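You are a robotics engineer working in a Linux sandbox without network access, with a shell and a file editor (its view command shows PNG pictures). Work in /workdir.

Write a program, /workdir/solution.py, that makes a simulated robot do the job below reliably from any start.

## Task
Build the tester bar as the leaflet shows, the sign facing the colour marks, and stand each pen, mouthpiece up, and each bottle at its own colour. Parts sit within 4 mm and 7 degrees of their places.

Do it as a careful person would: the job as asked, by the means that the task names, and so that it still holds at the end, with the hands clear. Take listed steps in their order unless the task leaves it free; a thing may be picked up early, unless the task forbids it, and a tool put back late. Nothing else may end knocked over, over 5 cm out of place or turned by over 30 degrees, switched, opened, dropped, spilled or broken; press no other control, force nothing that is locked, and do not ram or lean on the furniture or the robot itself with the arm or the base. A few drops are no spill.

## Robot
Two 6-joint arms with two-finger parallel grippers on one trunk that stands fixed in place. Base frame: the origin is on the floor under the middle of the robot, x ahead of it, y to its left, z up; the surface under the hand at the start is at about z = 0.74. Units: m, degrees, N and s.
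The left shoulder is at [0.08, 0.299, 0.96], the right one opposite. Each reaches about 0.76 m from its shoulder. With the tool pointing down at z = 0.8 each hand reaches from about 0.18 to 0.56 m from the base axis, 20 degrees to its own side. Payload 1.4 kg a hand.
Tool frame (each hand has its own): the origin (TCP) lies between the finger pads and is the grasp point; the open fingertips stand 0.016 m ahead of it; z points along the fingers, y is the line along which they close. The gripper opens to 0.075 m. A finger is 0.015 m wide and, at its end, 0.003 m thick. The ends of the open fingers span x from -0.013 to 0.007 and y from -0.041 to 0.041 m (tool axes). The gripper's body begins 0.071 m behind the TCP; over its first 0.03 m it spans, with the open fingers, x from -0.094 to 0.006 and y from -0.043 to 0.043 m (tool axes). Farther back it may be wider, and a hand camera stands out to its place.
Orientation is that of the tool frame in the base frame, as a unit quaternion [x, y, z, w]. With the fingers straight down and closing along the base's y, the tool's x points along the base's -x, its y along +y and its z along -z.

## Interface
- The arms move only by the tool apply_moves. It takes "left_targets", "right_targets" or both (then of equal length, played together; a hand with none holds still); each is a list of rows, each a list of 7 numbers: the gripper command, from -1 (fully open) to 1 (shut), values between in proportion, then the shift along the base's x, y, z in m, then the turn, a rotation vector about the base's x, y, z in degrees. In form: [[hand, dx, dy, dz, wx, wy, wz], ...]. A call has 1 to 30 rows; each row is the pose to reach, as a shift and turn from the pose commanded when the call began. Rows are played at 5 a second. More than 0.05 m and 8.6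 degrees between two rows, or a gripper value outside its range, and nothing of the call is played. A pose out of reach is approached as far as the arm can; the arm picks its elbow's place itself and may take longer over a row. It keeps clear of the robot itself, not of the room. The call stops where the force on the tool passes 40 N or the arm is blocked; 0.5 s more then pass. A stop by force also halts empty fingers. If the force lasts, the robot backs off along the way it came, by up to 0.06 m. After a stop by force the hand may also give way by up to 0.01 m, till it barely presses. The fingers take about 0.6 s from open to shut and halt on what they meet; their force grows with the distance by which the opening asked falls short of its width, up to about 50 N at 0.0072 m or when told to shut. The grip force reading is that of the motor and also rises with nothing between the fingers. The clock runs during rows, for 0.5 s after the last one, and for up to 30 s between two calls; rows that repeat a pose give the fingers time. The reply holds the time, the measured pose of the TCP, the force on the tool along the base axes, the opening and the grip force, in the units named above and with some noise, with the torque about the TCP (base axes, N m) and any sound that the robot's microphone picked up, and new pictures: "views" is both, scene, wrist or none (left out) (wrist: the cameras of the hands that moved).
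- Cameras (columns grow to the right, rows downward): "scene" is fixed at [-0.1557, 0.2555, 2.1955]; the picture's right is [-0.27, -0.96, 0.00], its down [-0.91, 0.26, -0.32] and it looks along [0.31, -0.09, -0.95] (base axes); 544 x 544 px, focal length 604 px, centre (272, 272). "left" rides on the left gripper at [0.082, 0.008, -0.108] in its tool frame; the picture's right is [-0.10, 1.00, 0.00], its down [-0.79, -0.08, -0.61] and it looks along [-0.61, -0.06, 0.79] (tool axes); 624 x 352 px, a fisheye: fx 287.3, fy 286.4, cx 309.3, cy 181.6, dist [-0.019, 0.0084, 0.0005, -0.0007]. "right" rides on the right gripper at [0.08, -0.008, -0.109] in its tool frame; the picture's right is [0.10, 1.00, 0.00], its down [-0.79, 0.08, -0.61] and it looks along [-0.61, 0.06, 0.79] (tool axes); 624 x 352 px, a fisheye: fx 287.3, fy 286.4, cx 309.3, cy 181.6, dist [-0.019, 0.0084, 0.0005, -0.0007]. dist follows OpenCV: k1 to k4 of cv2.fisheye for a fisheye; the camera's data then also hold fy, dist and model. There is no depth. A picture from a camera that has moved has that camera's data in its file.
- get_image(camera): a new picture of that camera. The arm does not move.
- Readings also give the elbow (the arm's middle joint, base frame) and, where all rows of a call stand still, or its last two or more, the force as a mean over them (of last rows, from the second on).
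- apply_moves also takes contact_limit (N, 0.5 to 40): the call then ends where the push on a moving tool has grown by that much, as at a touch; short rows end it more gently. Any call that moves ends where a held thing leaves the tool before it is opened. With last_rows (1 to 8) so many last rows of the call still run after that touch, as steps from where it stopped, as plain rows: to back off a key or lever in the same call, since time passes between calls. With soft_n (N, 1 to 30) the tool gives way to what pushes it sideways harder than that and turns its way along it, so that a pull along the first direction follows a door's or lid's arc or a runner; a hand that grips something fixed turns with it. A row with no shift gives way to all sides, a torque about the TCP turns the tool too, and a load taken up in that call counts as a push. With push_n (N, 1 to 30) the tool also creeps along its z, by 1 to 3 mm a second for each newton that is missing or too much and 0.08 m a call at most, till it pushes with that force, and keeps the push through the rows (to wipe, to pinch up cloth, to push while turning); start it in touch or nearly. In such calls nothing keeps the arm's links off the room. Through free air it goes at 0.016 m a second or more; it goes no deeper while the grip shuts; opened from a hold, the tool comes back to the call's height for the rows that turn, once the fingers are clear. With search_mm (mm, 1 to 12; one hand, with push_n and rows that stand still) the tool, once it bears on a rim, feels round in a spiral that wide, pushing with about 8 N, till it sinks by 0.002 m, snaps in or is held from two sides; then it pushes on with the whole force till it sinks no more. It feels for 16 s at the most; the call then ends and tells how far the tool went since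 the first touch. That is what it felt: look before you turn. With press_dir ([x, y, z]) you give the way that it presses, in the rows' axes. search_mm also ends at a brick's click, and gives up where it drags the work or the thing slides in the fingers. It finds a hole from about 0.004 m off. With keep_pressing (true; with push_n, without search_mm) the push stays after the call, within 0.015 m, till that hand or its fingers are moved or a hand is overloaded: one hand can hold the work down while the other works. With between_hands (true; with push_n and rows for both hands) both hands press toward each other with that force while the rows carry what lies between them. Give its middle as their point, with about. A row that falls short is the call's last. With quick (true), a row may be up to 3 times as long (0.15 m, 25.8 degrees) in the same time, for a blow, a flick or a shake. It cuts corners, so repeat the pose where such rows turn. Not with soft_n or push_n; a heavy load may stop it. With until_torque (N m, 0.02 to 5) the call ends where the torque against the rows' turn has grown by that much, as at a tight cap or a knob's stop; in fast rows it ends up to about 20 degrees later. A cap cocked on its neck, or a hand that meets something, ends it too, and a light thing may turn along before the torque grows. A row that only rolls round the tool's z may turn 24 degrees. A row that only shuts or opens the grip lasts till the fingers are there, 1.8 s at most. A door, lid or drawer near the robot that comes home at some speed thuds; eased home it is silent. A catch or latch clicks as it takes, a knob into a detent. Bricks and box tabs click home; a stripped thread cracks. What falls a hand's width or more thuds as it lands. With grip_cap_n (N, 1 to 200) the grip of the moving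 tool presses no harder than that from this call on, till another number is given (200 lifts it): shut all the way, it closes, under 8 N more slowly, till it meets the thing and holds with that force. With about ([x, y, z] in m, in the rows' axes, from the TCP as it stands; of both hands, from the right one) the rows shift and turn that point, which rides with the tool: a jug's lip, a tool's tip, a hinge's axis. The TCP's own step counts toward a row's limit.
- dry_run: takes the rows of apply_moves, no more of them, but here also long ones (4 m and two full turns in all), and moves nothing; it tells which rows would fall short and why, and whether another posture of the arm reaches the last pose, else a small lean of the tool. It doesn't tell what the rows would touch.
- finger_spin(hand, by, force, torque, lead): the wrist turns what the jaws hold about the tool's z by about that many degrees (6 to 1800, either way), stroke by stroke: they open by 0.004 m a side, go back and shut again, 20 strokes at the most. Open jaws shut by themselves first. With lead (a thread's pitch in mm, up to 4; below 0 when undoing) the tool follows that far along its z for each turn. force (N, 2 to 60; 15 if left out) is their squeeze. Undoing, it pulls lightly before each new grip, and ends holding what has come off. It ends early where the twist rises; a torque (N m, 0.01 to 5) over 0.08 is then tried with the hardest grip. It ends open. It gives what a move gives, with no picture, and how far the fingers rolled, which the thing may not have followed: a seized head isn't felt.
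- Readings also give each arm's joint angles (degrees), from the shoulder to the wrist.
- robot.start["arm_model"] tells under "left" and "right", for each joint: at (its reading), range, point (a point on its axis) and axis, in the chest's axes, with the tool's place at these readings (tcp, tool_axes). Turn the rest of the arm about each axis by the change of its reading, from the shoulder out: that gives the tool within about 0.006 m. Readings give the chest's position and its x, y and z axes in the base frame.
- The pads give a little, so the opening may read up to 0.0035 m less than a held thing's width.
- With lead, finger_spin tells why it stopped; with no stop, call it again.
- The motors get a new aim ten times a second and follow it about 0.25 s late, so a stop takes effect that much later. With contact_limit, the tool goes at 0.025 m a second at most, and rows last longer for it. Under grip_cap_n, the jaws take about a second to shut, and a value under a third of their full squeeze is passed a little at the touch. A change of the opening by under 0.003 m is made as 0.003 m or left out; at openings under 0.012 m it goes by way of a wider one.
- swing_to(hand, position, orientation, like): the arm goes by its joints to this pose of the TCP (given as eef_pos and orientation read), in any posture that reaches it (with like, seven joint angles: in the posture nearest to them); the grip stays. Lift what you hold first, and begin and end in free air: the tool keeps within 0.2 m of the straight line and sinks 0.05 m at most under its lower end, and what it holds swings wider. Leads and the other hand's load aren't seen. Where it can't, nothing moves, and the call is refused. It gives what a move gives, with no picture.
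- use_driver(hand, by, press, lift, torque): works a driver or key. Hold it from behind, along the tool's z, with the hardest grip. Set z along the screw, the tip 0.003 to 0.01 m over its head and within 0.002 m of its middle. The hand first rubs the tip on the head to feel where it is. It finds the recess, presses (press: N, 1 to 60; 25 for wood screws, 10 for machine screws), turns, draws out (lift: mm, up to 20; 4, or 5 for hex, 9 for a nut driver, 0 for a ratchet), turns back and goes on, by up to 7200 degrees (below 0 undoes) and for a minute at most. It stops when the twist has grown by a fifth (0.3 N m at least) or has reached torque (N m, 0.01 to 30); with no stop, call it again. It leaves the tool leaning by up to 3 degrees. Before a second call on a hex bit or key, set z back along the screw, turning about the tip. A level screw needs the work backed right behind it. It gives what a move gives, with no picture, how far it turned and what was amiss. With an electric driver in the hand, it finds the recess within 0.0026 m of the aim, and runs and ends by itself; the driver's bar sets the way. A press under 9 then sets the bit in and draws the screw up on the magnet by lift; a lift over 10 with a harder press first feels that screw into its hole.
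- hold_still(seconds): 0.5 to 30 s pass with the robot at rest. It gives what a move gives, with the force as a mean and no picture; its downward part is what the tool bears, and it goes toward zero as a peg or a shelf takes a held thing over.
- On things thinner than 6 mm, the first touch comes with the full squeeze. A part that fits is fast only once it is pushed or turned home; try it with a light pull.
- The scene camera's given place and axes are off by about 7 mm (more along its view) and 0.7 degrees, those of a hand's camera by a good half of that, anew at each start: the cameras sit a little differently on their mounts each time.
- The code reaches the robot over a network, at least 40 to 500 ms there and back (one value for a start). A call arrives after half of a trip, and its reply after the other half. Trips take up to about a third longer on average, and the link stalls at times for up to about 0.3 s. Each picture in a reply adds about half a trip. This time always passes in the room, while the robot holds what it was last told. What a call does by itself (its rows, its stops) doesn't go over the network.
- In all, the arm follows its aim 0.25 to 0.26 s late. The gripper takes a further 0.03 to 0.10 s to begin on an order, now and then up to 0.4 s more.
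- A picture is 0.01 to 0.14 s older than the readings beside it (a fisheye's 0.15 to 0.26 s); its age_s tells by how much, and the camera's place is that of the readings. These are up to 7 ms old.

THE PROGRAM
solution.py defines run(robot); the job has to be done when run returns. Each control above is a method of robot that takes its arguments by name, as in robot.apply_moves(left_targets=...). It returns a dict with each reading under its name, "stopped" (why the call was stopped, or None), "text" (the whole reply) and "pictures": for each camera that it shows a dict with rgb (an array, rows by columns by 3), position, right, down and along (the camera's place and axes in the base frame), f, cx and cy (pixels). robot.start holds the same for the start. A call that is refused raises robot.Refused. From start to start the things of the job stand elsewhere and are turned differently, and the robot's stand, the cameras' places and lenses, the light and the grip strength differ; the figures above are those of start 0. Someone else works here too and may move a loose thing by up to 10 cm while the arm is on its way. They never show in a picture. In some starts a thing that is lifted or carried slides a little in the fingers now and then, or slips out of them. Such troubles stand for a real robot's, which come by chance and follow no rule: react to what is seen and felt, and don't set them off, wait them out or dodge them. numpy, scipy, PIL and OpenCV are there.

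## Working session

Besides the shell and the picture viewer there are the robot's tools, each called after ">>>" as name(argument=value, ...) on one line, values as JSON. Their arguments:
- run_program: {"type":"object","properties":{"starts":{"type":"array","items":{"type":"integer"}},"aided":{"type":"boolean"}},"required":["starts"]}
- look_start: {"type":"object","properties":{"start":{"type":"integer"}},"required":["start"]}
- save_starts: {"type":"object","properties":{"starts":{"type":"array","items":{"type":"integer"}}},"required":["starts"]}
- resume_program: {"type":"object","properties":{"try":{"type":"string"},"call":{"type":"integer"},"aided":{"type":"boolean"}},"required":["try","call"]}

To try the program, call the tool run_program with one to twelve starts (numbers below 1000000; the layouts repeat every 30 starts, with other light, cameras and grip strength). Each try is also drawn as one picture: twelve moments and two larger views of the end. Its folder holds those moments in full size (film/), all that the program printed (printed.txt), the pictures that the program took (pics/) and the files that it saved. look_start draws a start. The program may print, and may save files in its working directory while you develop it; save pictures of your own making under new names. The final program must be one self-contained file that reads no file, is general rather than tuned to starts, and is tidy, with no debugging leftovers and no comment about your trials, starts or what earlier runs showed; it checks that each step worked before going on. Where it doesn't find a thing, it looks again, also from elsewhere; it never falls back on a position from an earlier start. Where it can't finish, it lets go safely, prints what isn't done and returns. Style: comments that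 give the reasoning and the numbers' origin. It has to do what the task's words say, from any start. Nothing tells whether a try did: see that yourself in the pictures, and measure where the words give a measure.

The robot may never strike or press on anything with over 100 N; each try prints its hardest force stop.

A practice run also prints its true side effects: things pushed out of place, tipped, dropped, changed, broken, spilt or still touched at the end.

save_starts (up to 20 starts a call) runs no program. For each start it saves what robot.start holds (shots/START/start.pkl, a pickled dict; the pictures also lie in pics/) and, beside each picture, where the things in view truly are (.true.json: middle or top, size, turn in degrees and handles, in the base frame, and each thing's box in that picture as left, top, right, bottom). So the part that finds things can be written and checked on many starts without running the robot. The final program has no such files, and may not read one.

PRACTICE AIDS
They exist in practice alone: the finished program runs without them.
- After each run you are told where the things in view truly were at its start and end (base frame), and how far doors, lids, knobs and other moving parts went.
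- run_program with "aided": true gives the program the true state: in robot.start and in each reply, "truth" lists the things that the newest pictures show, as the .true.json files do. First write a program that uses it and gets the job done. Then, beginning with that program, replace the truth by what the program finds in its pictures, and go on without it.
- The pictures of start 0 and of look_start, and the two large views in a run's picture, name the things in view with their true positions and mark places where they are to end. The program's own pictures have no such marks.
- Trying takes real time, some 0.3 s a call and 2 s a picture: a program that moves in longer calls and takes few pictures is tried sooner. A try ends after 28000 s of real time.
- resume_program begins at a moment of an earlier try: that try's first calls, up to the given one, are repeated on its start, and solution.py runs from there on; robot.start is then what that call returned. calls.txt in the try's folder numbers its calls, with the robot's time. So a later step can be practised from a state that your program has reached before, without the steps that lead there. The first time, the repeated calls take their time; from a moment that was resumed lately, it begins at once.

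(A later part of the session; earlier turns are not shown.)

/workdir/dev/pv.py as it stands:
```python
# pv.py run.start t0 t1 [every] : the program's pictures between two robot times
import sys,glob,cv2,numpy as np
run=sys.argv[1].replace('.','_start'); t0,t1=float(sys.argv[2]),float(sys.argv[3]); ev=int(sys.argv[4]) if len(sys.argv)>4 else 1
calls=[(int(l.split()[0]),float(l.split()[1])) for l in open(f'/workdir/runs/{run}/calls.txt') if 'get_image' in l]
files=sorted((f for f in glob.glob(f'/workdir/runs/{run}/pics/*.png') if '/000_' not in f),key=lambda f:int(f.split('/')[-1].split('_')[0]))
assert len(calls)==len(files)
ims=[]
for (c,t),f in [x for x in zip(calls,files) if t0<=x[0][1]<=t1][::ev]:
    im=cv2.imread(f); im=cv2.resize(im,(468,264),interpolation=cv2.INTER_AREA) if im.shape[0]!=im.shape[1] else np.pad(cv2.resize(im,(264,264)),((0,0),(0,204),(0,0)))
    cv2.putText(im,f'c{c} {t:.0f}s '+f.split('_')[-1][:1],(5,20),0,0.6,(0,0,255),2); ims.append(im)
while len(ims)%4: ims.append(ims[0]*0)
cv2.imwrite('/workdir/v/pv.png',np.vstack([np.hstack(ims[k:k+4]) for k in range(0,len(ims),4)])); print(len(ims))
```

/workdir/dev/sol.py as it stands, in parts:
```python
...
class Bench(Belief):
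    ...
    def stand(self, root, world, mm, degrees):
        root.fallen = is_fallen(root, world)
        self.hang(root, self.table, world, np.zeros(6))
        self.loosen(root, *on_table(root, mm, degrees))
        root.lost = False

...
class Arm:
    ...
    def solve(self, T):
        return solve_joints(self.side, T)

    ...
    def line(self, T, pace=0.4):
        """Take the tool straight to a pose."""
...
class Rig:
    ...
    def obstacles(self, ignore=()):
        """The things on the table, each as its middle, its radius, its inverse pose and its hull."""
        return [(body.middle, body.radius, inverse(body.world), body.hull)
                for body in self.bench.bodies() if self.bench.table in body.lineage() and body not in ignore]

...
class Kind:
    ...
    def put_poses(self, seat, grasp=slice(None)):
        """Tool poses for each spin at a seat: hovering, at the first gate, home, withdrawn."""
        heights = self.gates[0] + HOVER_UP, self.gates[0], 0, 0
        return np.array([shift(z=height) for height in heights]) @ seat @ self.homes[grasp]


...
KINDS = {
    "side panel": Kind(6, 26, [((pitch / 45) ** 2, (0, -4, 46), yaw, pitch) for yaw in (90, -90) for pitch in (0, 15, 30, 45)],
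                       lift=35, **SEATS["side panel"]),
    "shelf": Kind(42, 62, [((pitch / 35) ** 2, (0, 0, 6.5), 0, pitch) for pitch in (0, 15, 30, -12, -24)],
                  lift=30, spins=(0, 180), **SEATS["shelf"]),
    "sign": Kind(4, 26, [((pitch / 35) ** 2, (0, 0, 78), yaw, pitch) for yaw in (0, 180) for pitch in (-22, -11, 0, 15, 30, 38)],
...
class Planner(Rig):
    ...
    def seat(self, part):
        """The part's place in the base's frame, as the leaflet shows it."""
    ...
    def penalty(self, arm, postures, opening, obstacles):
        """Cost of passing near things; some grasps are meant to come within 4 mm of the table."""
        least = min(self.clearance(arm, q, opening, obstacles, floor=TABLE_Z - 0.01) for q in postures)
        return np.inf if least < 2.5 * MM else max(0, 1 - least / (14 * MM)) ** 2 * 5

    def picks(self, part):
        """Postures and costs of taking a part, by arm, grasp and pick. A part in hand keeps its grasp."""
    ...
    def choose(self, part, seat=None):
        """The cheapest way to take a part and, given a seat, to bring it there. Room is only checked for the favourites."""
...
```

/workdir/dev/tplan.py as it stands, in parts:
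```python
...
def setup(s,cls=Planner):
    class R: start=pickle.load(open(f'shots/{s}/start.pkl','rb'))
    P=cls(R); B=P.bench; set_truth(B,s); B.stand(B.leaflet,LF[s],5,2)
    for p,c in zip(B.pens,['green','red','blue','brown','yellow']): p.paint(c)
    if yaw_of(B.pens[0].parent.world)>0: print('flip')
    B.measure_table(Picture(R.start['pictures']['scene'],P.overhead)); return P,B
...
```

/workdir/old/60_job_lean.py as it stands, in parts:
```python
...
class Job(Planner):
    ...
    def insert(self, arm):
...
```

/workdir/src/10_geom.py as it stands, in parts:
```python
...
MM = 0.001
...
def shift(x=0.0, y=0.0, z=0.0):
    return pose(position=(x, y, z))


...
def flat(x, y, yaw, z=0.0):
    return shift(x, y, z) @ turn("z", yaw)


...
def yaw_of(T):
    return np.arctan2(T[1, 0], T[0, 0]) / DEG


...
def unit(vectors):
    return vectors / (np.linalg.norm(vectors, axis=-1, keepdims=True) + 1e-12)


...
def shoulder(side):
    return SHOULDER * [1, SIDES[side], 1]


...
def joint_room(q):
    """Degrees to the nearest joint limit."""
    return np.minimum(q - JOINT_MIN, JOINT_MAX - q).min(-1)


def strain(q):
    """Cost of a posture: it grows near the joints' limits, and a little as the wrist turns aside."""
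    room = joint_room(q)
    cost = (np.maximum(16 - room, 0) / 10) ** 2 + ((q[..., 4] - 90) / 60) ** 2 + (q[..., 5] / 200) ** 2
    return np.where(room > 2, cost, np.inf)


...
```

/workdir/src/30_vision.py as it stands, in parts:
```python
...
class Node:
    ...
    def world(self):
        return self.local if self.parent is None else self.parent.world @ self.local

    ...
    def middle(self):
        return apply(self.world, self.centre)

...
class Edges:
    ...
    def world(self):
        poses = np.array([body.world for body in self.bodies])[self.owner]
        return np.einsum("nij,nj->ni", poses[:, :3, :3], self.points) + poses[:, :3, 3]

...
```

View /workdir/v/pv.png

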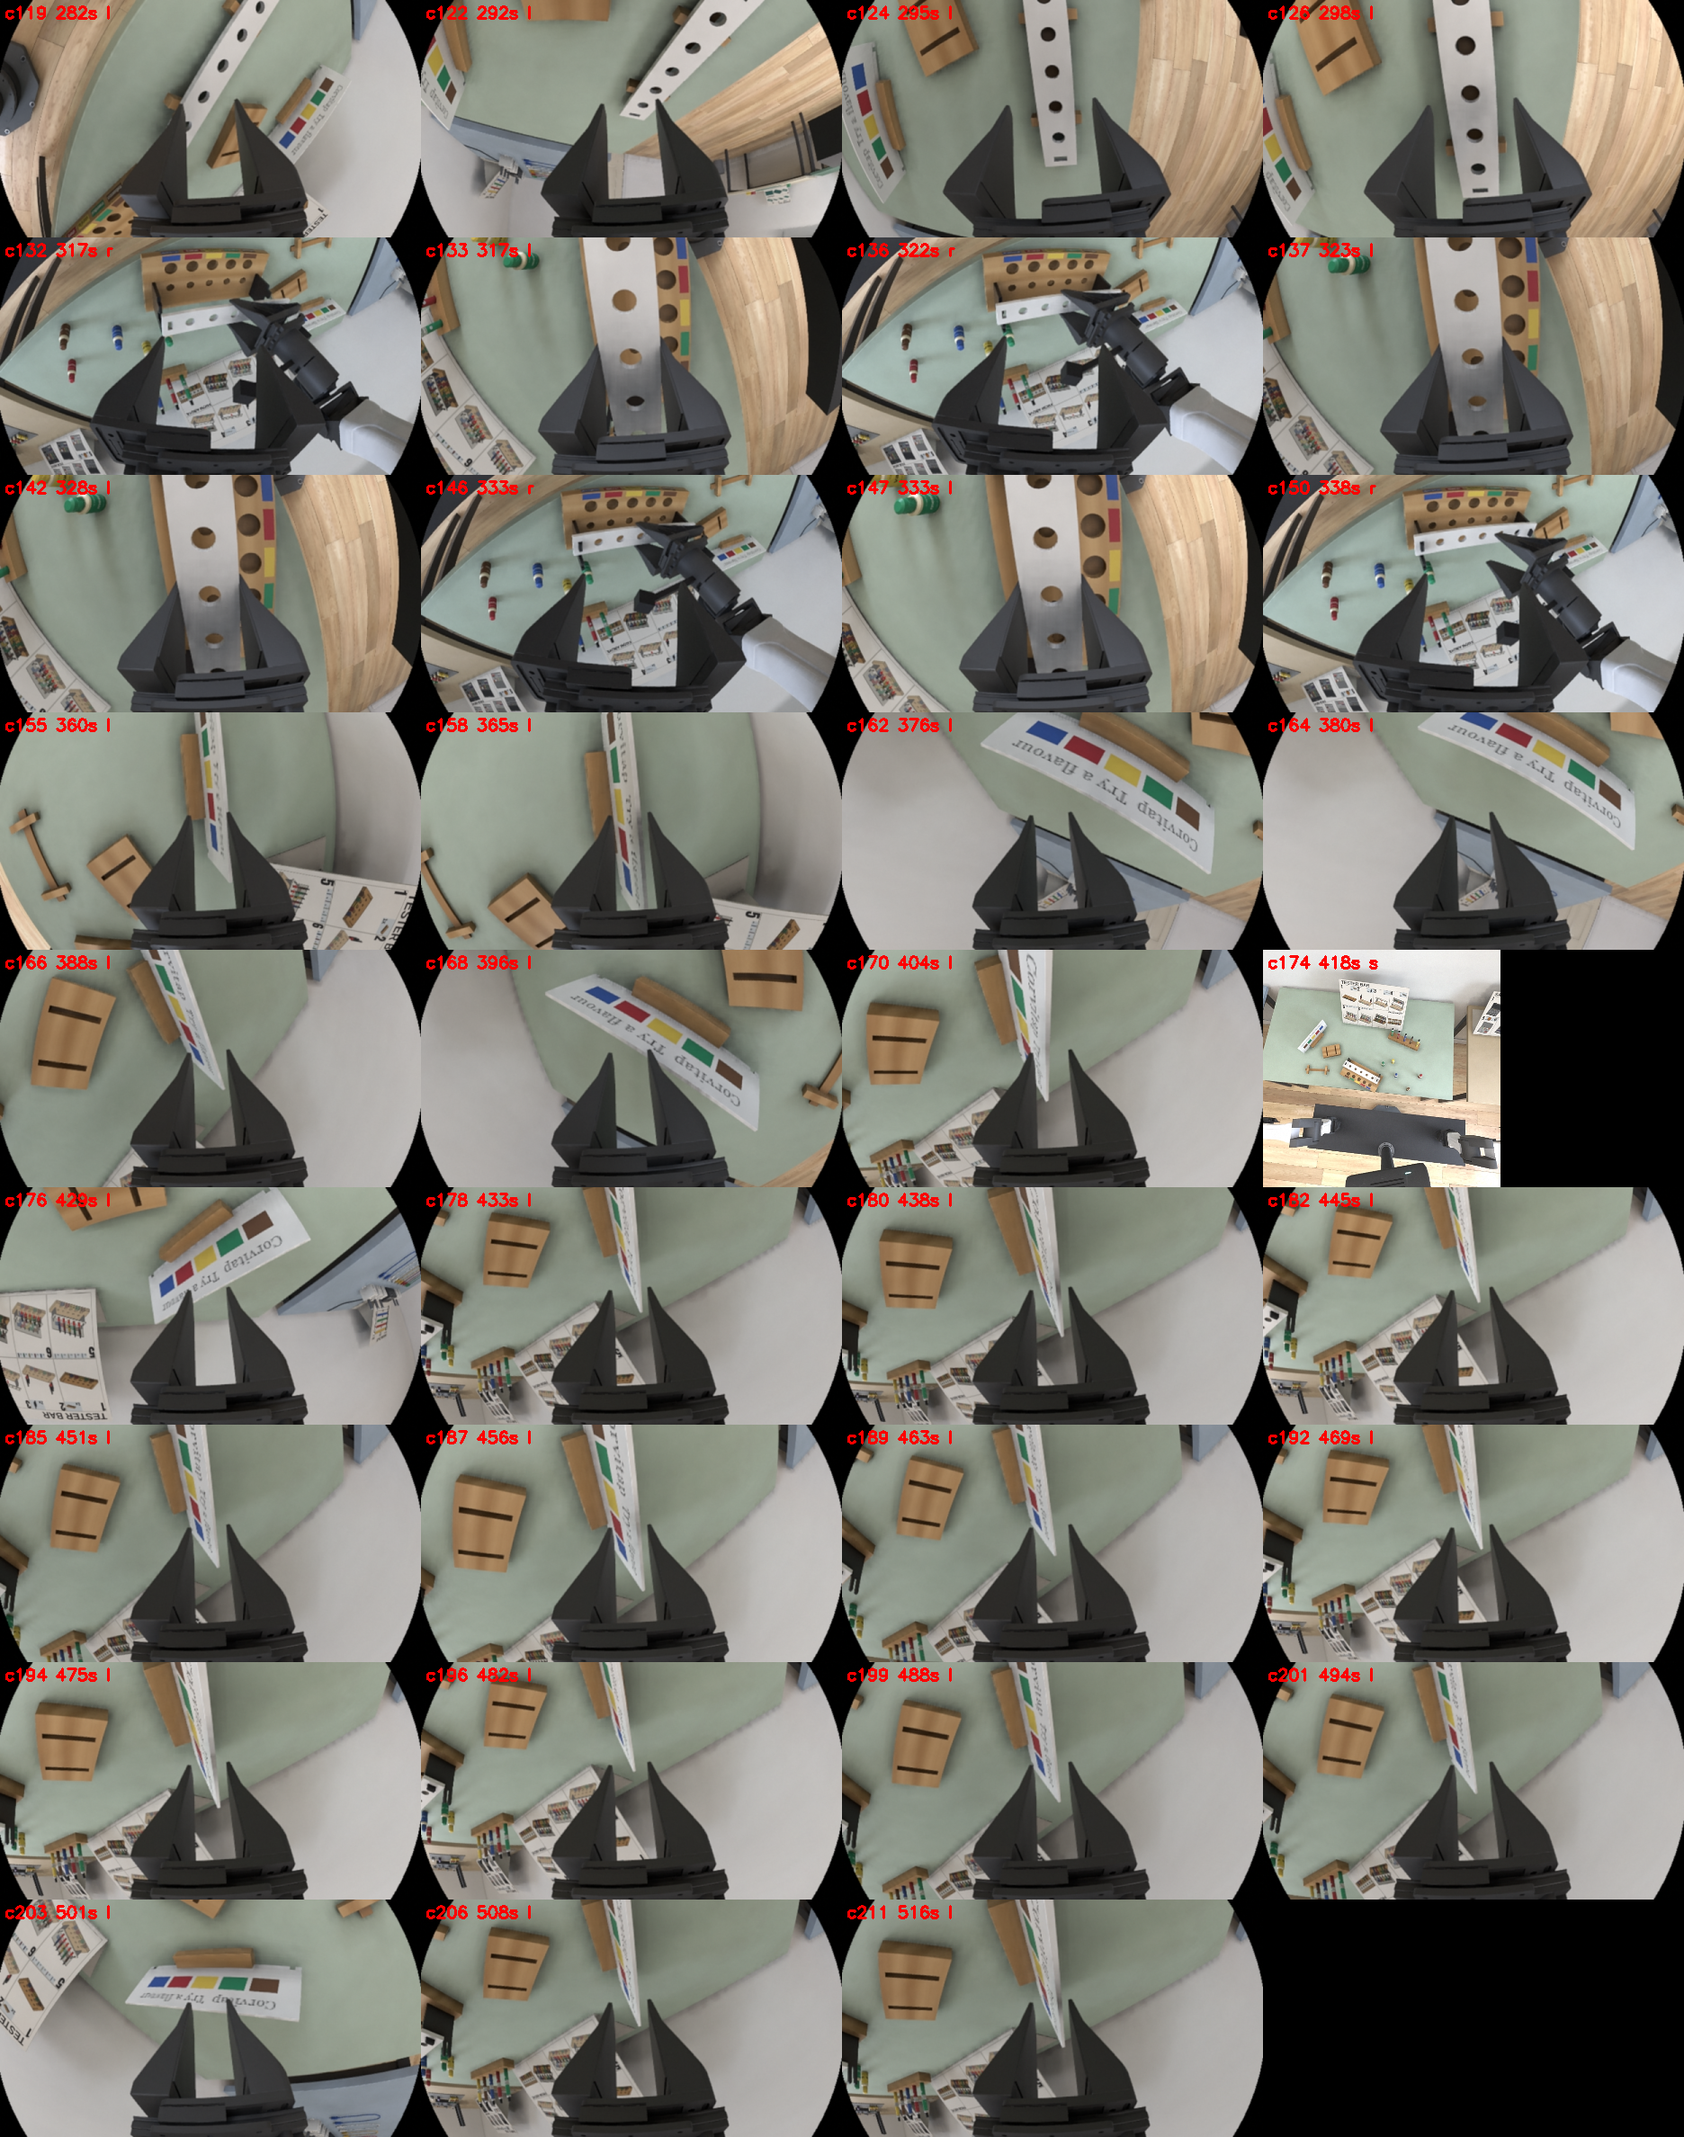

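View /workdir/runs/033_start58/film.png

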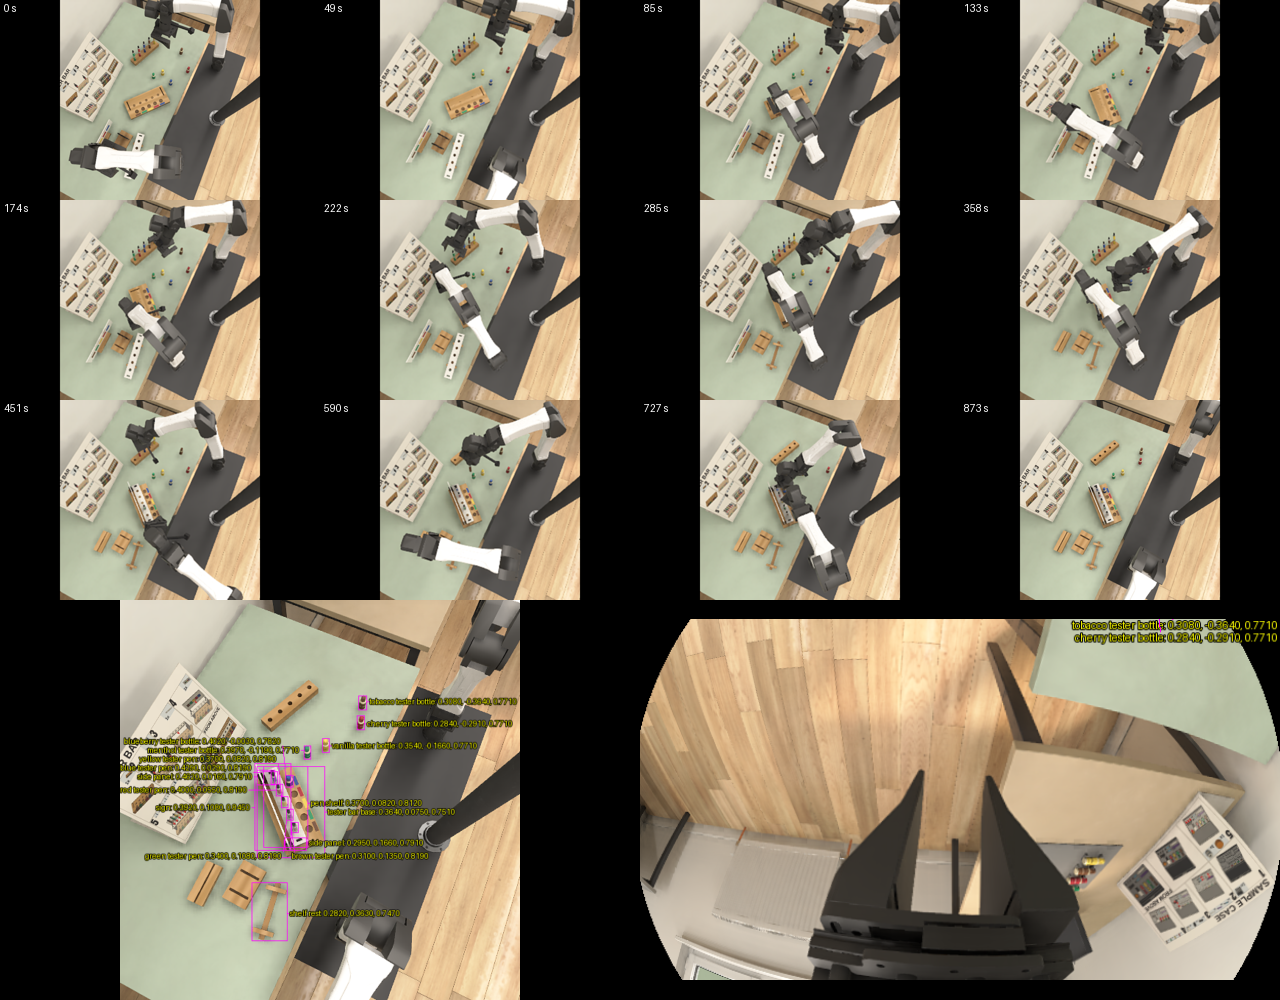

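```bash
cd /workdir && cat dev/devrun.py; cat dev/mock.py
```

```text
"""dev wrapper: logging, checkpoints, overlays"""
import sys,os,json,pickle,time,traceback
sys.path.insert(0,'/workdir/dev')
import sol
from sol import *
from draw import overlay
np.set_printoptions(precision=4,suppress=True,linewidth=200,legacy='1.25')
class Proxy:
    watch=None
    def __init__(s,r): s.r=r; s.n=0; s.start=r.start; s.Refused=r.Refused; s.truth=r.start.get('truth'); s.t=0
    def __getattr__(s,name):
        f=getattr(s.r,name)
        def g(**k):
            s.n+=1; out=f(**k)
            if out.get('truth'): s.truth=out['truth']
            s.t=out.get('time_s',s.t); s.last=out
            if s.watch: print('   W',s.n,name[:5],out.get(s.watch[0]+'_eef_pos'),out.get(s.watch[0]+'_grip_width'),out.get(s.watch[0]+'_joint angles'),[(t['name'],t['centre'],t['tilt'],t['yaw']) for t in s.truth or [] if s.watch[1] in t['name']])
            if out.get('stopped'): print('   STOP',s.n)
            for k in out:
                if 'out of reach' in k: print('   SHORT',s.n,out[k])
            return out
        return g
class Dev(Job):
    def __getstate__(s): return {k:v for k,v in s.__dict__.items() if k not in('robot','pend')}
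    def flush(s):
        p=getattr(s,'pend',None)
        if p: cv2.imwrite('o%03d.jpg'%p[0],overlay(s.bench,p[1],1.5),[1,88]); s.pend=None
    def picture(s,arm=None):
        s.flush(); p=super().picture(arm); p.n=s.robot.n; p.side=arm and arm.side; s.pend=(s.robot.n,p); print(' [pic %d %s t=%.0f]'%(s.robot.n,arm.side if arm else 'scene',s.robot.t)); return p
    def call(s,name,**k): s.flush(); return super().call(name,**k)
    def save(s,tag):
        s.flush(); s.ncall=s.robot.n; pickle.dump(s,open('ck_%d.pkl'%s.robot.n,'wb')); print('== CK',s.robot.n,tag,'cpu %.0f'%time.process_time(),flush=True)
    def step(s,parts):
        s.save('next '+(label(parts[0]) if parts else 'inspect'))
        super().step(parts)
    stop_lost=True
    def note(s,seating,pictures):
        N=s.bench.nodes
        pickle.dump(dict(nodes=[(n.parent and N.index(n.parent),n.local,n.lost,n.colour) for n in N],joints=[(a.joints.readings,a.joints.errors,a.width) for a in s.arms],
            cov=s.bench.covariance.astype('f8'),arm=s.arms.index(seating.arm),part=N.index(seating.part),root=N.index(seating.root),pics=[(p.side,p.n) for p in pictures],truth=s.robot.truth),open('ob_%03d.pkl'%s.robot.n,'wb'))
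        return 'obs'
    def true_off(s,part):
        T=s.robot.truth or []; b=[t for t in T if t['name']=='tester bar base']
        key={'side panel':'side panel','shelf':'pen shelf','sign':'sign','pen':'tester pen','bottle':'tester bottle'}[part.name]
        c=[t for t in T if t['name'].endswith(key)]
        if not b or not c: return ''
        W=flat(*b[0]['centre'][:2],b[0]['yaw'],.7605); mid=apply(part.world,part.centre)
        t=min(c,key=lambda t:np.linalg.norm(t['centre']-mid))
        return 'T',((apply(inverse(W),t['centre'])-apply(s.seat(part),part.centre))/MM).round().astype(int).tolist(),t.get('tilt')
    def true(s,name):
        return [t for t in s.robot.truth or [] if name in t['name']]
def begin(robot,ck=None):
    sys.stdout=open('out.txt','w',buffering=1); R=Proxy(robot)
    if ck: J=pickle.load(open(ck,'rb')); J.robot=R; R.n=J.ncall
    else: J=Dev(R)
    return J
def refresh(J):
    """give a pickled job the current shapes"""
    B=J.bench; N=Bench()
    for a,b in zip(B.nodes,N.nodes):
        if a.solids:
            a.solids=b.solids; a.samples=b.samples; a.corners=b.corners; a.hull=b.hull; a.centre=b.centre; a.radius=b.radius; a.__dict__.pop('skin',None)
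            if a.colour: a.paint(a.colour)
    for arm in J.arms:
        for n,sol_ in [(arm.palm,palm_shape())]+[(f,finger_shape(k)) for k,f in arm.fingers.items()]:
            n.solids=sol_; n.samples=np.vstack([s.samples for s in sol_])

def whole(robot,ck=None):
    J=begin(robot,ck); t=time.time()
    try:
        if ck: refresh(J)
        else:
            with contextlib.suppress(Trouble): J.survey()
        J.work(); print('DONE',len(J.done),J.inspected); J.save('worked'); J.finish()
    except BaseException: traceback.print_exc(file=sys.stdout)
    J.save('end'); print('wall %.0f'%(time.time()-t))

def watch_fetch(robot,ck,side,name,k,after=None):
    J=begin(robot,ck); refresh(J); J.robot.watch=(side,name)
    try:
        part=J.parts[k]; plan=J.choose(part,J.bench.base.world@J.seat(part)); print(plan)
        J.fetch(part,plan); print('tool',plan.arm.tool[:3,3],'part',part.middle); J.picture(plan.arm); J.picture()
        if after: after(J,plan.arm,part)
    except BaseException: traceback.print_exc(file=sys.stdout)
    J.flush()
def watch_steps(robot,ck,side,name,n=1):
    J=begin(robot,ck); refresh(J); J.robot.watch=(side,name)
    try:
        for _ in range(n):
            try: Job.step(J,[p for p in J.parts if p not in J.done])
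            except Trouble as t:
                print(t); J.recover()
    except BaseException: traceback.print_exc(file=sys.stdout)
    J.flush()
def pick_ck(robot,options):
    """the checkpoint whose time is that of the resumed moment"""
    def t(run,n): return float([l for l in open(f'/workdir/runs/{run}/calls.txt') if l.split()[0]==str(n)][0].split()[1])
    run,n=min(options,key=lambda o:abs(t(*o)-robot.start['time_s']))
    return f'/workdir/runs/{run}/ck_{n}.pkl'
def carry(J,arm,part):
    s=Seating(J,arm,J.bench.base,J.seat(part)); J.travel(arm,arm.solve(s.tool(KINDS[part.name].gates[0]+HOVER_UP)@shift(z=-HOVER_BACK))); J.park(arm,15); J.picture()
"""kinematic stand-in for the robot: runs the whole logic without pictures.  mock.py MODE SEED..."""
import sys,io,traceback; sys.path.insert(0,'/workdir/dev')
from tplan import *
import sol
np.set_printoptions(precision=3,suppress=True,linewidth=200,legacy='1.25')
sol.DEBUG=lambda *a,**k:0; sol.FRICTION[:]=0; sol.STIFFNESS[:]=1e5
def send(arm,aims,pace=1,rest=1):
    J=arm.rig; aims=np.clip(aims,JOINT_MIN-STRETCH+.5,JOINT_MAX-.5); B=J.bench
    ob=[b for b in B.bodies() if B.table in b.lineage() and b not in J.legit]; O=J.obstacles(J.legit)
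    for a,b in zip([arm.aim,*aims],aims):
        for q in np.linspace(a,b,int(np.abs(b-a).max()/4)+2)[1:]:
            p,r=arm.spheres(q,arm.grip); d=min((s.distance(p[ELBOW:])-r[ELBOW:]+.008*(r[ELBOW:]>0)).min() for s in BODY)
            if d<.013: raise Trouble('BODY')
            arm.aim=q; arm.joints.read(q); p,r=arm.spheres(arm.joints.angles,arm.width,arm.load)
            for body,(c,rad,v,h) in zip(ob,O):
                near=np.sum((p-c)**2,1)<(rad+r)**2
                if near.any() and (h.distance(apply(v,p[near]))-r[near]).min()<-.001: J.hit[J.doing+'>'+label(body)]+=1
            if J.gap(arm,arm.joints.angles,J.other(arm).joints.angles)<-.012: J.hit[J.doing+'>arm']+=1
            if J.drop and arm.held is J.drop[0] and J.doing.startswith('put') and J.rng.random()<.2: J.let_fall(arm); raise Trouble('the hand is empty')
    arm.width=J.shut if arm.grip==0 else arm.grip+.008*(J.doing=='stroke')
    for link,frame in zip(arm.links,link_frames(arm.side,arm.joints.angles)[1:]): link.local=frame
Arm.send=send; Seating.observe=lambda s,w=True:s.job.watch.update([(s.part.name,bool(s.watcher))])
class Mock(Job):
    legit=(); doing='-'; shut=0; drop=None
    def call(s,name,**k): return dict(stopped=None,text='')
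    def picture(s,arm=None): return None
    def true_off(s,p): return ''
    def free(s,r,gap):
        o=s.outline(r); oth=np.vstack([s.outline(x) for x in s.bench.standing() if x is not r])
        if any(x.hull.distance(apply(inverse(x.world),np.c_[o,np.full(len(o),.745)])).min()<0 for x in s.bench.standing() if x is not r): return False
        return cdist(o,oth).min()>gap and s.bench.over_table(r.middle[:2])>.02 and o[:,0].min()>.19
    def jiggle(s,r,d,a,gap=.025):
        W=r.world
        for _ in range(30):
            t=s.rng.uniform(0,6.3); m=d()*np.array([np.cos(t),np.sin(t)]); c=W[:2,3]+m
            if r.name=='sign block' and c[0]>.67 or c[0]>.66 and r.name!='leaflet' or abs(c[1])>.57: continue
            s.bench.stand(r,shift(*m)@W@turn('z',s.rng.normal(0,a)),1,1)
            if s.free(r,gap): return m
        s.bench.stand(r,W,1,1)
    def find(s,p,root):
        s.shares=dict.fromkeys([None,*s.parts],1.)
        if root is s.mover and s.doing[:5] in('fetch','strok'): s.mover=None; s.log.append(f'moved {label(root)} {s.jiggle(root,lambda:s.rng.uniform(.03,.1),8)}')
        return True
    def locate(s,*a,**k): return 1.
    def edge_on(s,*a): return False
    def let_fall(s,arm):
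        part=arm.held; s.drop=None; arm.held=None; at=part.middle[:2]; s.bench.lose(part); part.lost=False
        for k in range(200):
            rest=part.rests[-1 if part.name=='bottle' else s.rng.integers(len(part.rests))][0]
            s.bench.stand(part,flat(*at+s.rng.normal(0,.03+k*.001,2),s.rng.uniform(0,360),.74)@shift(*-apply(rest,part.centre)[:2])@rest,1,1)
            if s.free(part,.008): break
        s.log.append(f'fell {label(part)} {part.middle[:2]}')
    def within(s,tag,legit,f,*a):
        old=s.doing,s.legit; s.doing,s.legit=tag,legit
        try: return f(*a)
        finally: s.doing,s.legit=old
    def fetch(s,part,plan): s.shut=kind_of(part).width; s.cost=max(s.cost,plan.cost); return s.within('fetch '+part.name,[part,part.parent],super().fetch,part,plan)
    def put(s,arm,*a): return s.within('put '+arm.held.name,[],super().put,arm,*a)
    def stroke(s,way):
        s.within('stroke',s.bench.family(s.bench.base),super().stroke,way); s.strokes+=1; s.jiggle(s.bench.base,lambda:s.rng.uniform(0,.01),2,.001)
    def lift_clear(s,arm): return s.within('lift',[s.bench.base,s.bench.shelf]+s.bench.panels+[s.source[0]],super().lift_clear,arm)
def lower(s,gates,f=Seating.lower): s.job.legit=[s.job.bench.base,s.job.bench.shelf,*s.job.bench.panels,s.part]; return f(s,gates)
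Seating.lower=lower
def make(seed,mode):
    J,B=setup(seed%30,Mock); rng=J.rng=np.random.default_rng(seed); J.hit=collections.Counter(); J.watch=collections.Counter(); J.log=[]; J.strokes=0; J.cost=0
    for a in J.arms: a.joints.errors=np.r_[rng.normal(0,.7*OFFSET),np.zeros(6)]; a.joints.read(a.joints.readings)
    B.table.local=shift(*rng.normal(0,.008,2))@B.table.local
    for r in B.roots[1:]: J.jiggle(r,lambda:rng.uniform(0,.02),4)
    J.mover=B.roots[1+rng.choice(10,p=[.3,.12,.12,.13,.13]+[.04]*5)] if 'm' in mode and rng.random()<.8 else None
    if 'd' in mode: J.drop=[rng.choice([p for p in J.parts if p is not B.sign])]
    for a in J.arms: J.park(a)
    return J
def play(seed,mode):
    t=time.time(); out=io.StringIO(); J=make(seed,mode)
    with contextlib.redirect_stdout(out):
        try: J.work()
        except Exception: print('CRASH',traceback.format_exc()[-400:])
    tr=collections.Counter(l for l in out.getvalue().split('\n') if l and 'has moved' not in l and 'is empty' not in l)
    blind=sorted({k[0] for k in J.watch if not k[1]})
    if not J.inspected: J.robot=None; pickle.dump(J,open(f'/tmp/mock{seed}.pkl','wb'))
    print(seed,'ok' if J.inspected else 'FAIL',f'{time.time()-t:.0f}s st{J.strokes} c{J.cost:.0f}',*J.log,dict(tr) or '',dict(J.hit) or '',*(['blind']+blind if blind else []),flush=True); return J
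if __name__=='__main__':
    for seed in sys.argv[2:]: play(int(seed),sys.argv[1])
```

```bash
cd /workdir && python3 dev/pv.py 033.58 0 125; cat dev/tplan.py | head -50; tail -30 runs/033_start58/calls.txt | tr '\n' ';'
```

```text
12
import sys; sys.path.insert(0,'/workdir/dev')
from draw import *
import pickle,time
LF={**pickle.load(open('dev/leaflets0.pkl','rb')),**pickle.load(open('dev/leaflets15.pkl','rb'))}
LF[6]=flat(.66,.1,-93,.74); LF[10]=flat(.62,.2,-90,.74); LF[16]=flat(.611,.358,-99,.74)
def setup(s,cls=Planner):
    class R: start=pickle.load(open(f'shots/{s}/start.pkl','rb'))
    P=cls(R); B=P.bench; set_truth(B,s); B.stand(B.leaflet,LF[s],5,2)
    for p,c in zip(B.pens,['green','red','blue','brown','yellow']): p.paint(c)
    if yaw_of(B.pens[0].parent.world)>0: print('flip')
    B.measure_table(Picture(R.start['pictures']['scene'],P.overhead)); return P,B
def plot(P,way,s):
    B=P.bench; im=np.full((330,480,3),255,'u1'); px=lambda p:np.c_[(.75-p[:,1])*400,(.9-p[:,0])*400].astype(int)
    g=np.stack(np.meshgrid(.75-np.arange(480)/400,.9-np.arange(330)/400)[::-1],-1); im[B.over_table(g)>0]=(215,235,215)
    for r in B.roots: cv2.polylines(im,[px(P.outline(r))],True,(0,0,0))
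    c=np.array([[-.13,-.06,0],[.13,-.06,0],[.13,.06,0],[-.13,.06,0]])
    for W in way[1::2]: cv2.polylines(im,[px(apply(W,c))],True,(200,170,170))
    cv2.polylines(im,[px(apply(way[-1],c))],True,(0,0,255),2); cv2.putText(im,str(s),(3,20),0,.7,(0,0,255),2); return im
if __name__=='__main__':
  ims=[]
  for s in map(int,sys.argv[1:]):
    P,B=setup(s); t=time.time(); parts=[*B.panels,B.shelf,B.sign,*B.pens,*B.bottles]
    try:
        way,block=P.plan_slide(parts); im=plot(P,way,s); g=way[-1]; n=[]; w=way; t=time.time()-t
        for b in block: b.lost=True
        while len(w)>1:
            B.stand(B.base,w[0],1,1); arm,op,grip,ww=P.plan_stroke(w); n.append(arm.side[0]+str(len(ww)-1)); w=w[len(ww)-1:]
        print(s,'%.0fs'%t,g[:2,3].round(2),round(yaw_of(g)),'steps',len(way),'block',len(block),n,'cost %.1f'%P.rehearse(parts,g,block),flush=True)
    except Trouble as e: print(s,e,flush=True); im=plot(P,[B.base.world],s)
    ims.append(im)
  cv2.imwrite('v/p%s.png'%sys.argv[1],tile(ims,4))
431 771.1 s apply_moves;432 772.3 s apply_moves;433 773.5 s apply_moves;434 775.0 s apply_moves;435 777.2 s apply_moves;436 778.8 s apply_moves;437 778.8 s get_image;438 780.9 s apply_moves;439 782.1 s apply_moves;440 783.2 s apply_moves;441 784.4 s apply_moves;442 785.4 s apply_moves;443 786.3 s apply_moves;444 789.1 s apply_moves;445 789.1 s get_image;446 790.6 s hold_still;447 796.9 s hold_still;448 803.2 s hold_still;449 809.4 s hold_still;450 815.8 s hold_still;451 822.1 s hold_still;452 827.9 s hold_still;453 833.4 s hold_still;454 839.0 s hold_still;455 845.0 s hold_still;456 850.9 s hold_still;457 856.8 s hold_still;458 861.9 s hold_still;459 868.3 s apply_moves;460 873.0 s apply_moves;
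```

View /workdir/v/pv.png

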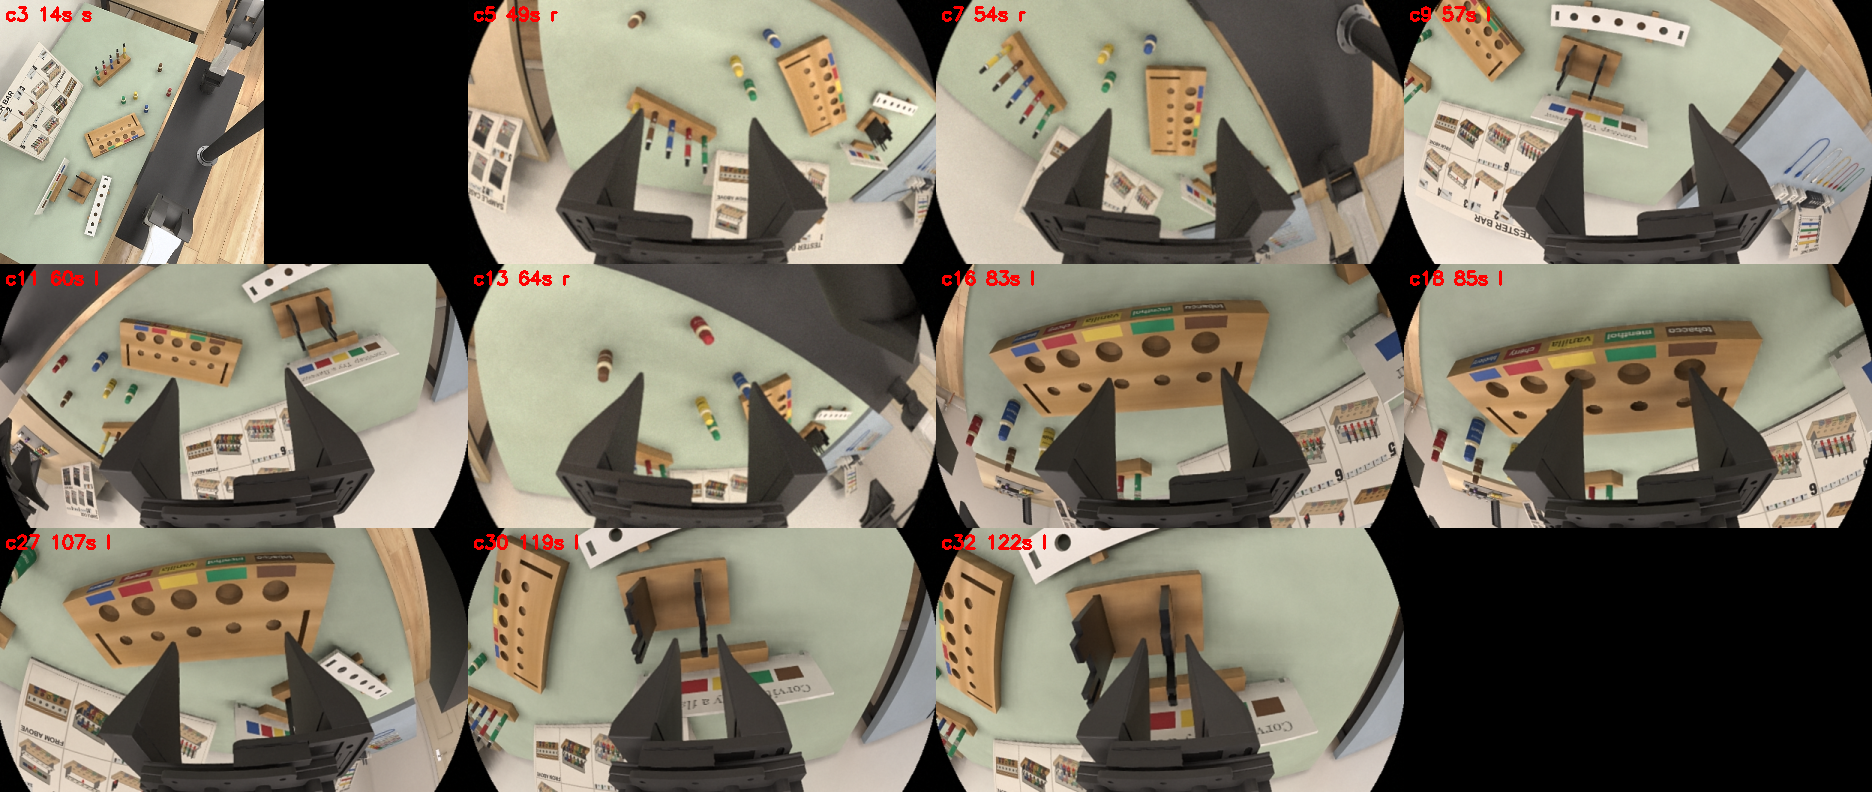

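```bash
cd /workdir && cat > /tmp/t58.py <<'E'
import sys; sys.path.insert(0,'/workdir/dev')
from tplan import *
np.set_printoptions(precision=3,suppress=True,linewidth=200,legacy='1.25')
P,B=setup(28)
print([(b.colour,b.world[:2,3]) for b in B.bottles])
B.stand(B.base,flat(.364,.075,-42,B.base.world[2,3]),1,1)
for p in [*B.panels,B.shelf,B.sign,*B.pens,B.bottles[4]]: p.parent,p.local=B.base,P.seat(p)
red=B.bottles[3]
for xy in [(0.213,-.254),(.205,-.254),(.22,-.254),(.213,-.264),(.213,-.244),(.284,-.291)]:
    B.stand(red,flat(*xy,0,.74),1,1)
    a=P.choose(red); b=P.choose(red,B.base.world@P.seat(red))
    print(xy,a.cost,a.grasp,'|',b.cost,b.grasp,b.put)
kind=KINDS['bottle']
for g in range(4):
  for arm in P.arms:
    q=arm.solve(kind.put_poses(B.base.world@P.seat(red)))[g]
    print(g,arm.side,strain(q).max(-1),[round(P.penalty(arm,x,kind.opening,P.obstacles([red])),1) for x in q])
E
OMP_NUM_THREADS=1 python3 /tmp/t58.py; python3 - <<'E'
import cv2,glob,numpy as np
f=sorted(glob.glob('/workdir/runs/033_start58/film/*.png'))
ims=[cv2.resize(cv2.imread(x)[20:200,240:460],None,fx=2,fy=2) for x in f]
for im,x in zip(ims,f): cv2.putText(im,x.split('_')[-1][:-4],(5,20),0,.7,(0,0,255),2)
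cv2.imwrite('/workdir/v/a.png',np.vstack([np.hstack(ims[k:k+4]) for k in (0,4,8)]))
E
```

```text
[('brown', array([ 0.31, -0.36])), ('green', array([ 0.4 , -0.12])), ('yellow', array([ 0.35, -0.17])), ('red', array([ 0.21, -0.25])), ('blue', array([ 0.28, -0.12]))]
(0.213, -0.254) 1.0318653279866987 2 | 3.5465831746352237 2 1
(0.205, -0.254) 2.151304940543638 2 | 4.666022787192163 2 1
(0.22, -0.254) 0.6021759412805077 2 | 2.578995350356042 1 0
(0.213, -0.264) 1.1947132115270942 2 | 3.709431058175619 2 1
(0.213, -0.244) 1.0360750859434156 2 | 3.55079293259194 2 1
(0.284, -0.291) 0.0021284385014356207 1 | 1.388713025422923 1 0
0 left [0.53 0.49 1.75 0.42  inf] [1.2, 1.5, 1.5, 2.5, 2.5]
0 right [0.   0.01 0.02 0.05 0.08] [1.2, 1.5, 1.5, 2.5, 2.5]
1 left [1.07 0.67  inf 0.6   inf] [0.7, 1.5, 1.5, 2.5, 2.5]
1 right [0.   0.01 0.03 0.09 0.12] [0.7, 1.5, 1.5, 2.5, 2.5]
2 left [2.64 0.88  inf 0.82  inf] [0.6, 1.4, 1.4, 2.4, 2.4]
2 right [0.   0.02 0.05 0.13 0.18] [0.6, 1.4, 1.4, 2.4, 2.4]
3 left [0.25 0.2  0.29 0.87 0.35] [inf, inf, inf, inf, inf]
3 right [inf inf inf inf inf] [inf, inf, inf, inf, inf]
```

View /workdir/v/a.png

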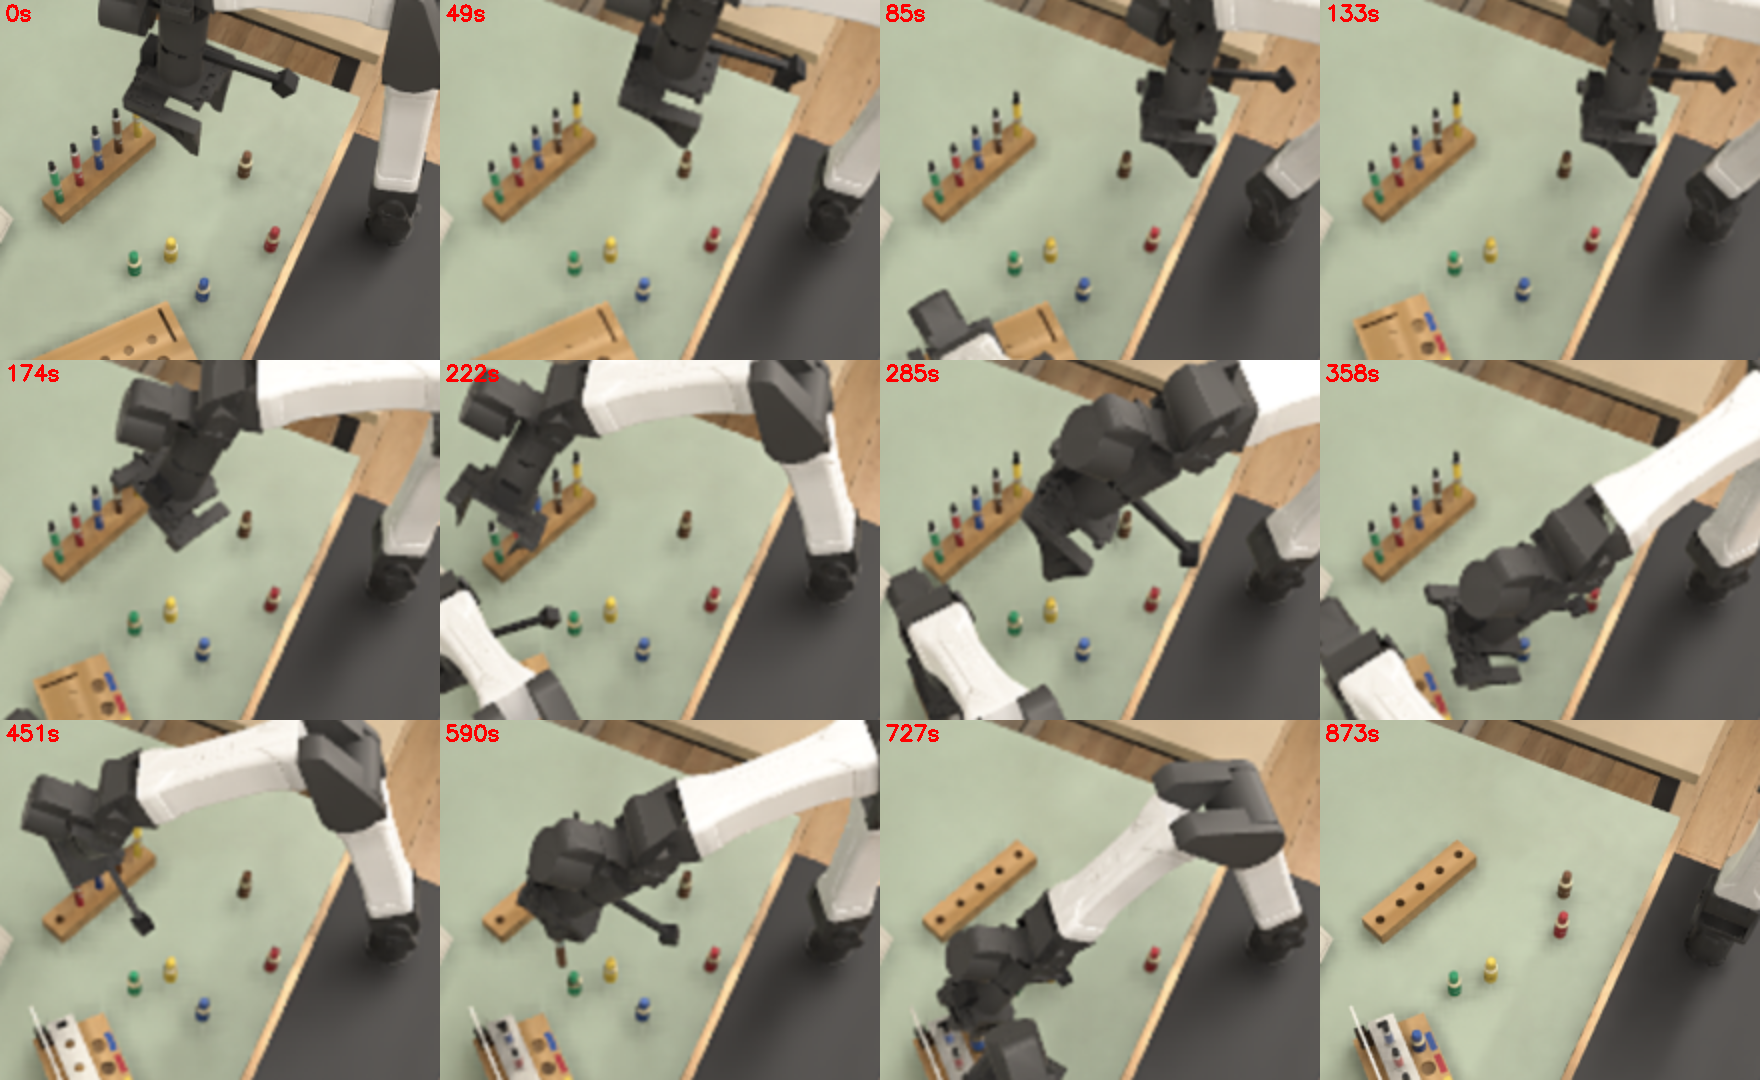

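```bash
cd /workdir && cat > /tmp/tsign.py <<'E'
import sys; sys.path.insert(0,'/workdir/dev')
from tplan import *
np.set_printoptions(precision=1,suppress=True,linewidth=200,legacy='1.25')
kind=KINDS['sign']
def margin(arm,T):
    "mm by which the pose can go outward before line() refuses"
    out=unit(np.r_[T[:2,3]-shoulder(arm.side)[:2],0])
    return next((d for d in range(-30,80) if joint_room(arm.solve(shift(*out*d*MM)@T))<-4),80)
for s in range(30):
    P,B=setup(s); plan=P.choose(B.sign)
    if not plan.arm: print(s,'none'); continue
    tip=kind.picks[plan.pick][1]
    if tip>9: print(s,B.sign.middle[:2].round(3)*1000,round(yaw_of(B.sign.world)),'cost %.1f'%plan.cost,'grasp',plan.grasp,'tip',tip,[margin(plan.arm,B.sign.world@T) for T in kind.pick_poses[plan.grasp,plan.pick]])
P,B=setup(2); blk=B.sign.parent
for dx in (0,.01,.02,.03,.04):
    B.stand(blk,flat(.66+dx,.551,-96,.74),1,1); plan=P.choose(B.sign)
    print(dx,plan.arm and ('cost %.1f'%plan.cost,plan.grasp,kind.picks[plan.pick][1],[margin(plan.arm,B.sign.world@T) for T in kind.pick_poses[plan.grasp,plan.pick]]))
E
OMP_NUM_THREADS=1 python3 /tmp/tsign.py
```

```text
1 [603. 213.] -93 cost 2.2 grasp 8 tip 12 [24, 28, 29, 46, 44]
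2 [660. 551.] -96 cost 5.4 grasp 10 tip 27 [46, 26, 13, 48, 61]
12 [640. 234.] -91 cost 3.2 grasp 8 tip 18 [25, 23, 20, 47, 51]
13 [613. 519.] -89 cost 2.8 grasp 0 tip 12 [17, 16, 13, 31, 31]
17 [588. 468.] -81 cost 2.2 grasp 2 tip 12 [21, 26, 26, 44, 41]
21 [640. 539.] -94 cost 4.4 grasp 0 tip 18 [30, 21, 14, 39, 46]
27 [654. 466.] -74 cost 4.6 grasp 3 tip 24 [24, 17, 11, 47, 58]
0 ('cost 5.4', 10, 27, [46, 26, 13, 48, 61])
0.01 ('cost 5.9', 10, 30, [51, 28, 13, 53, 68])
0.02 ('cost 6.5', 11, 30, [53, 30, 15, 56, 73])
0.03 ('cost 7.3', 0, 30, [40, 19, 4, 46, 65])
0.04 None
```

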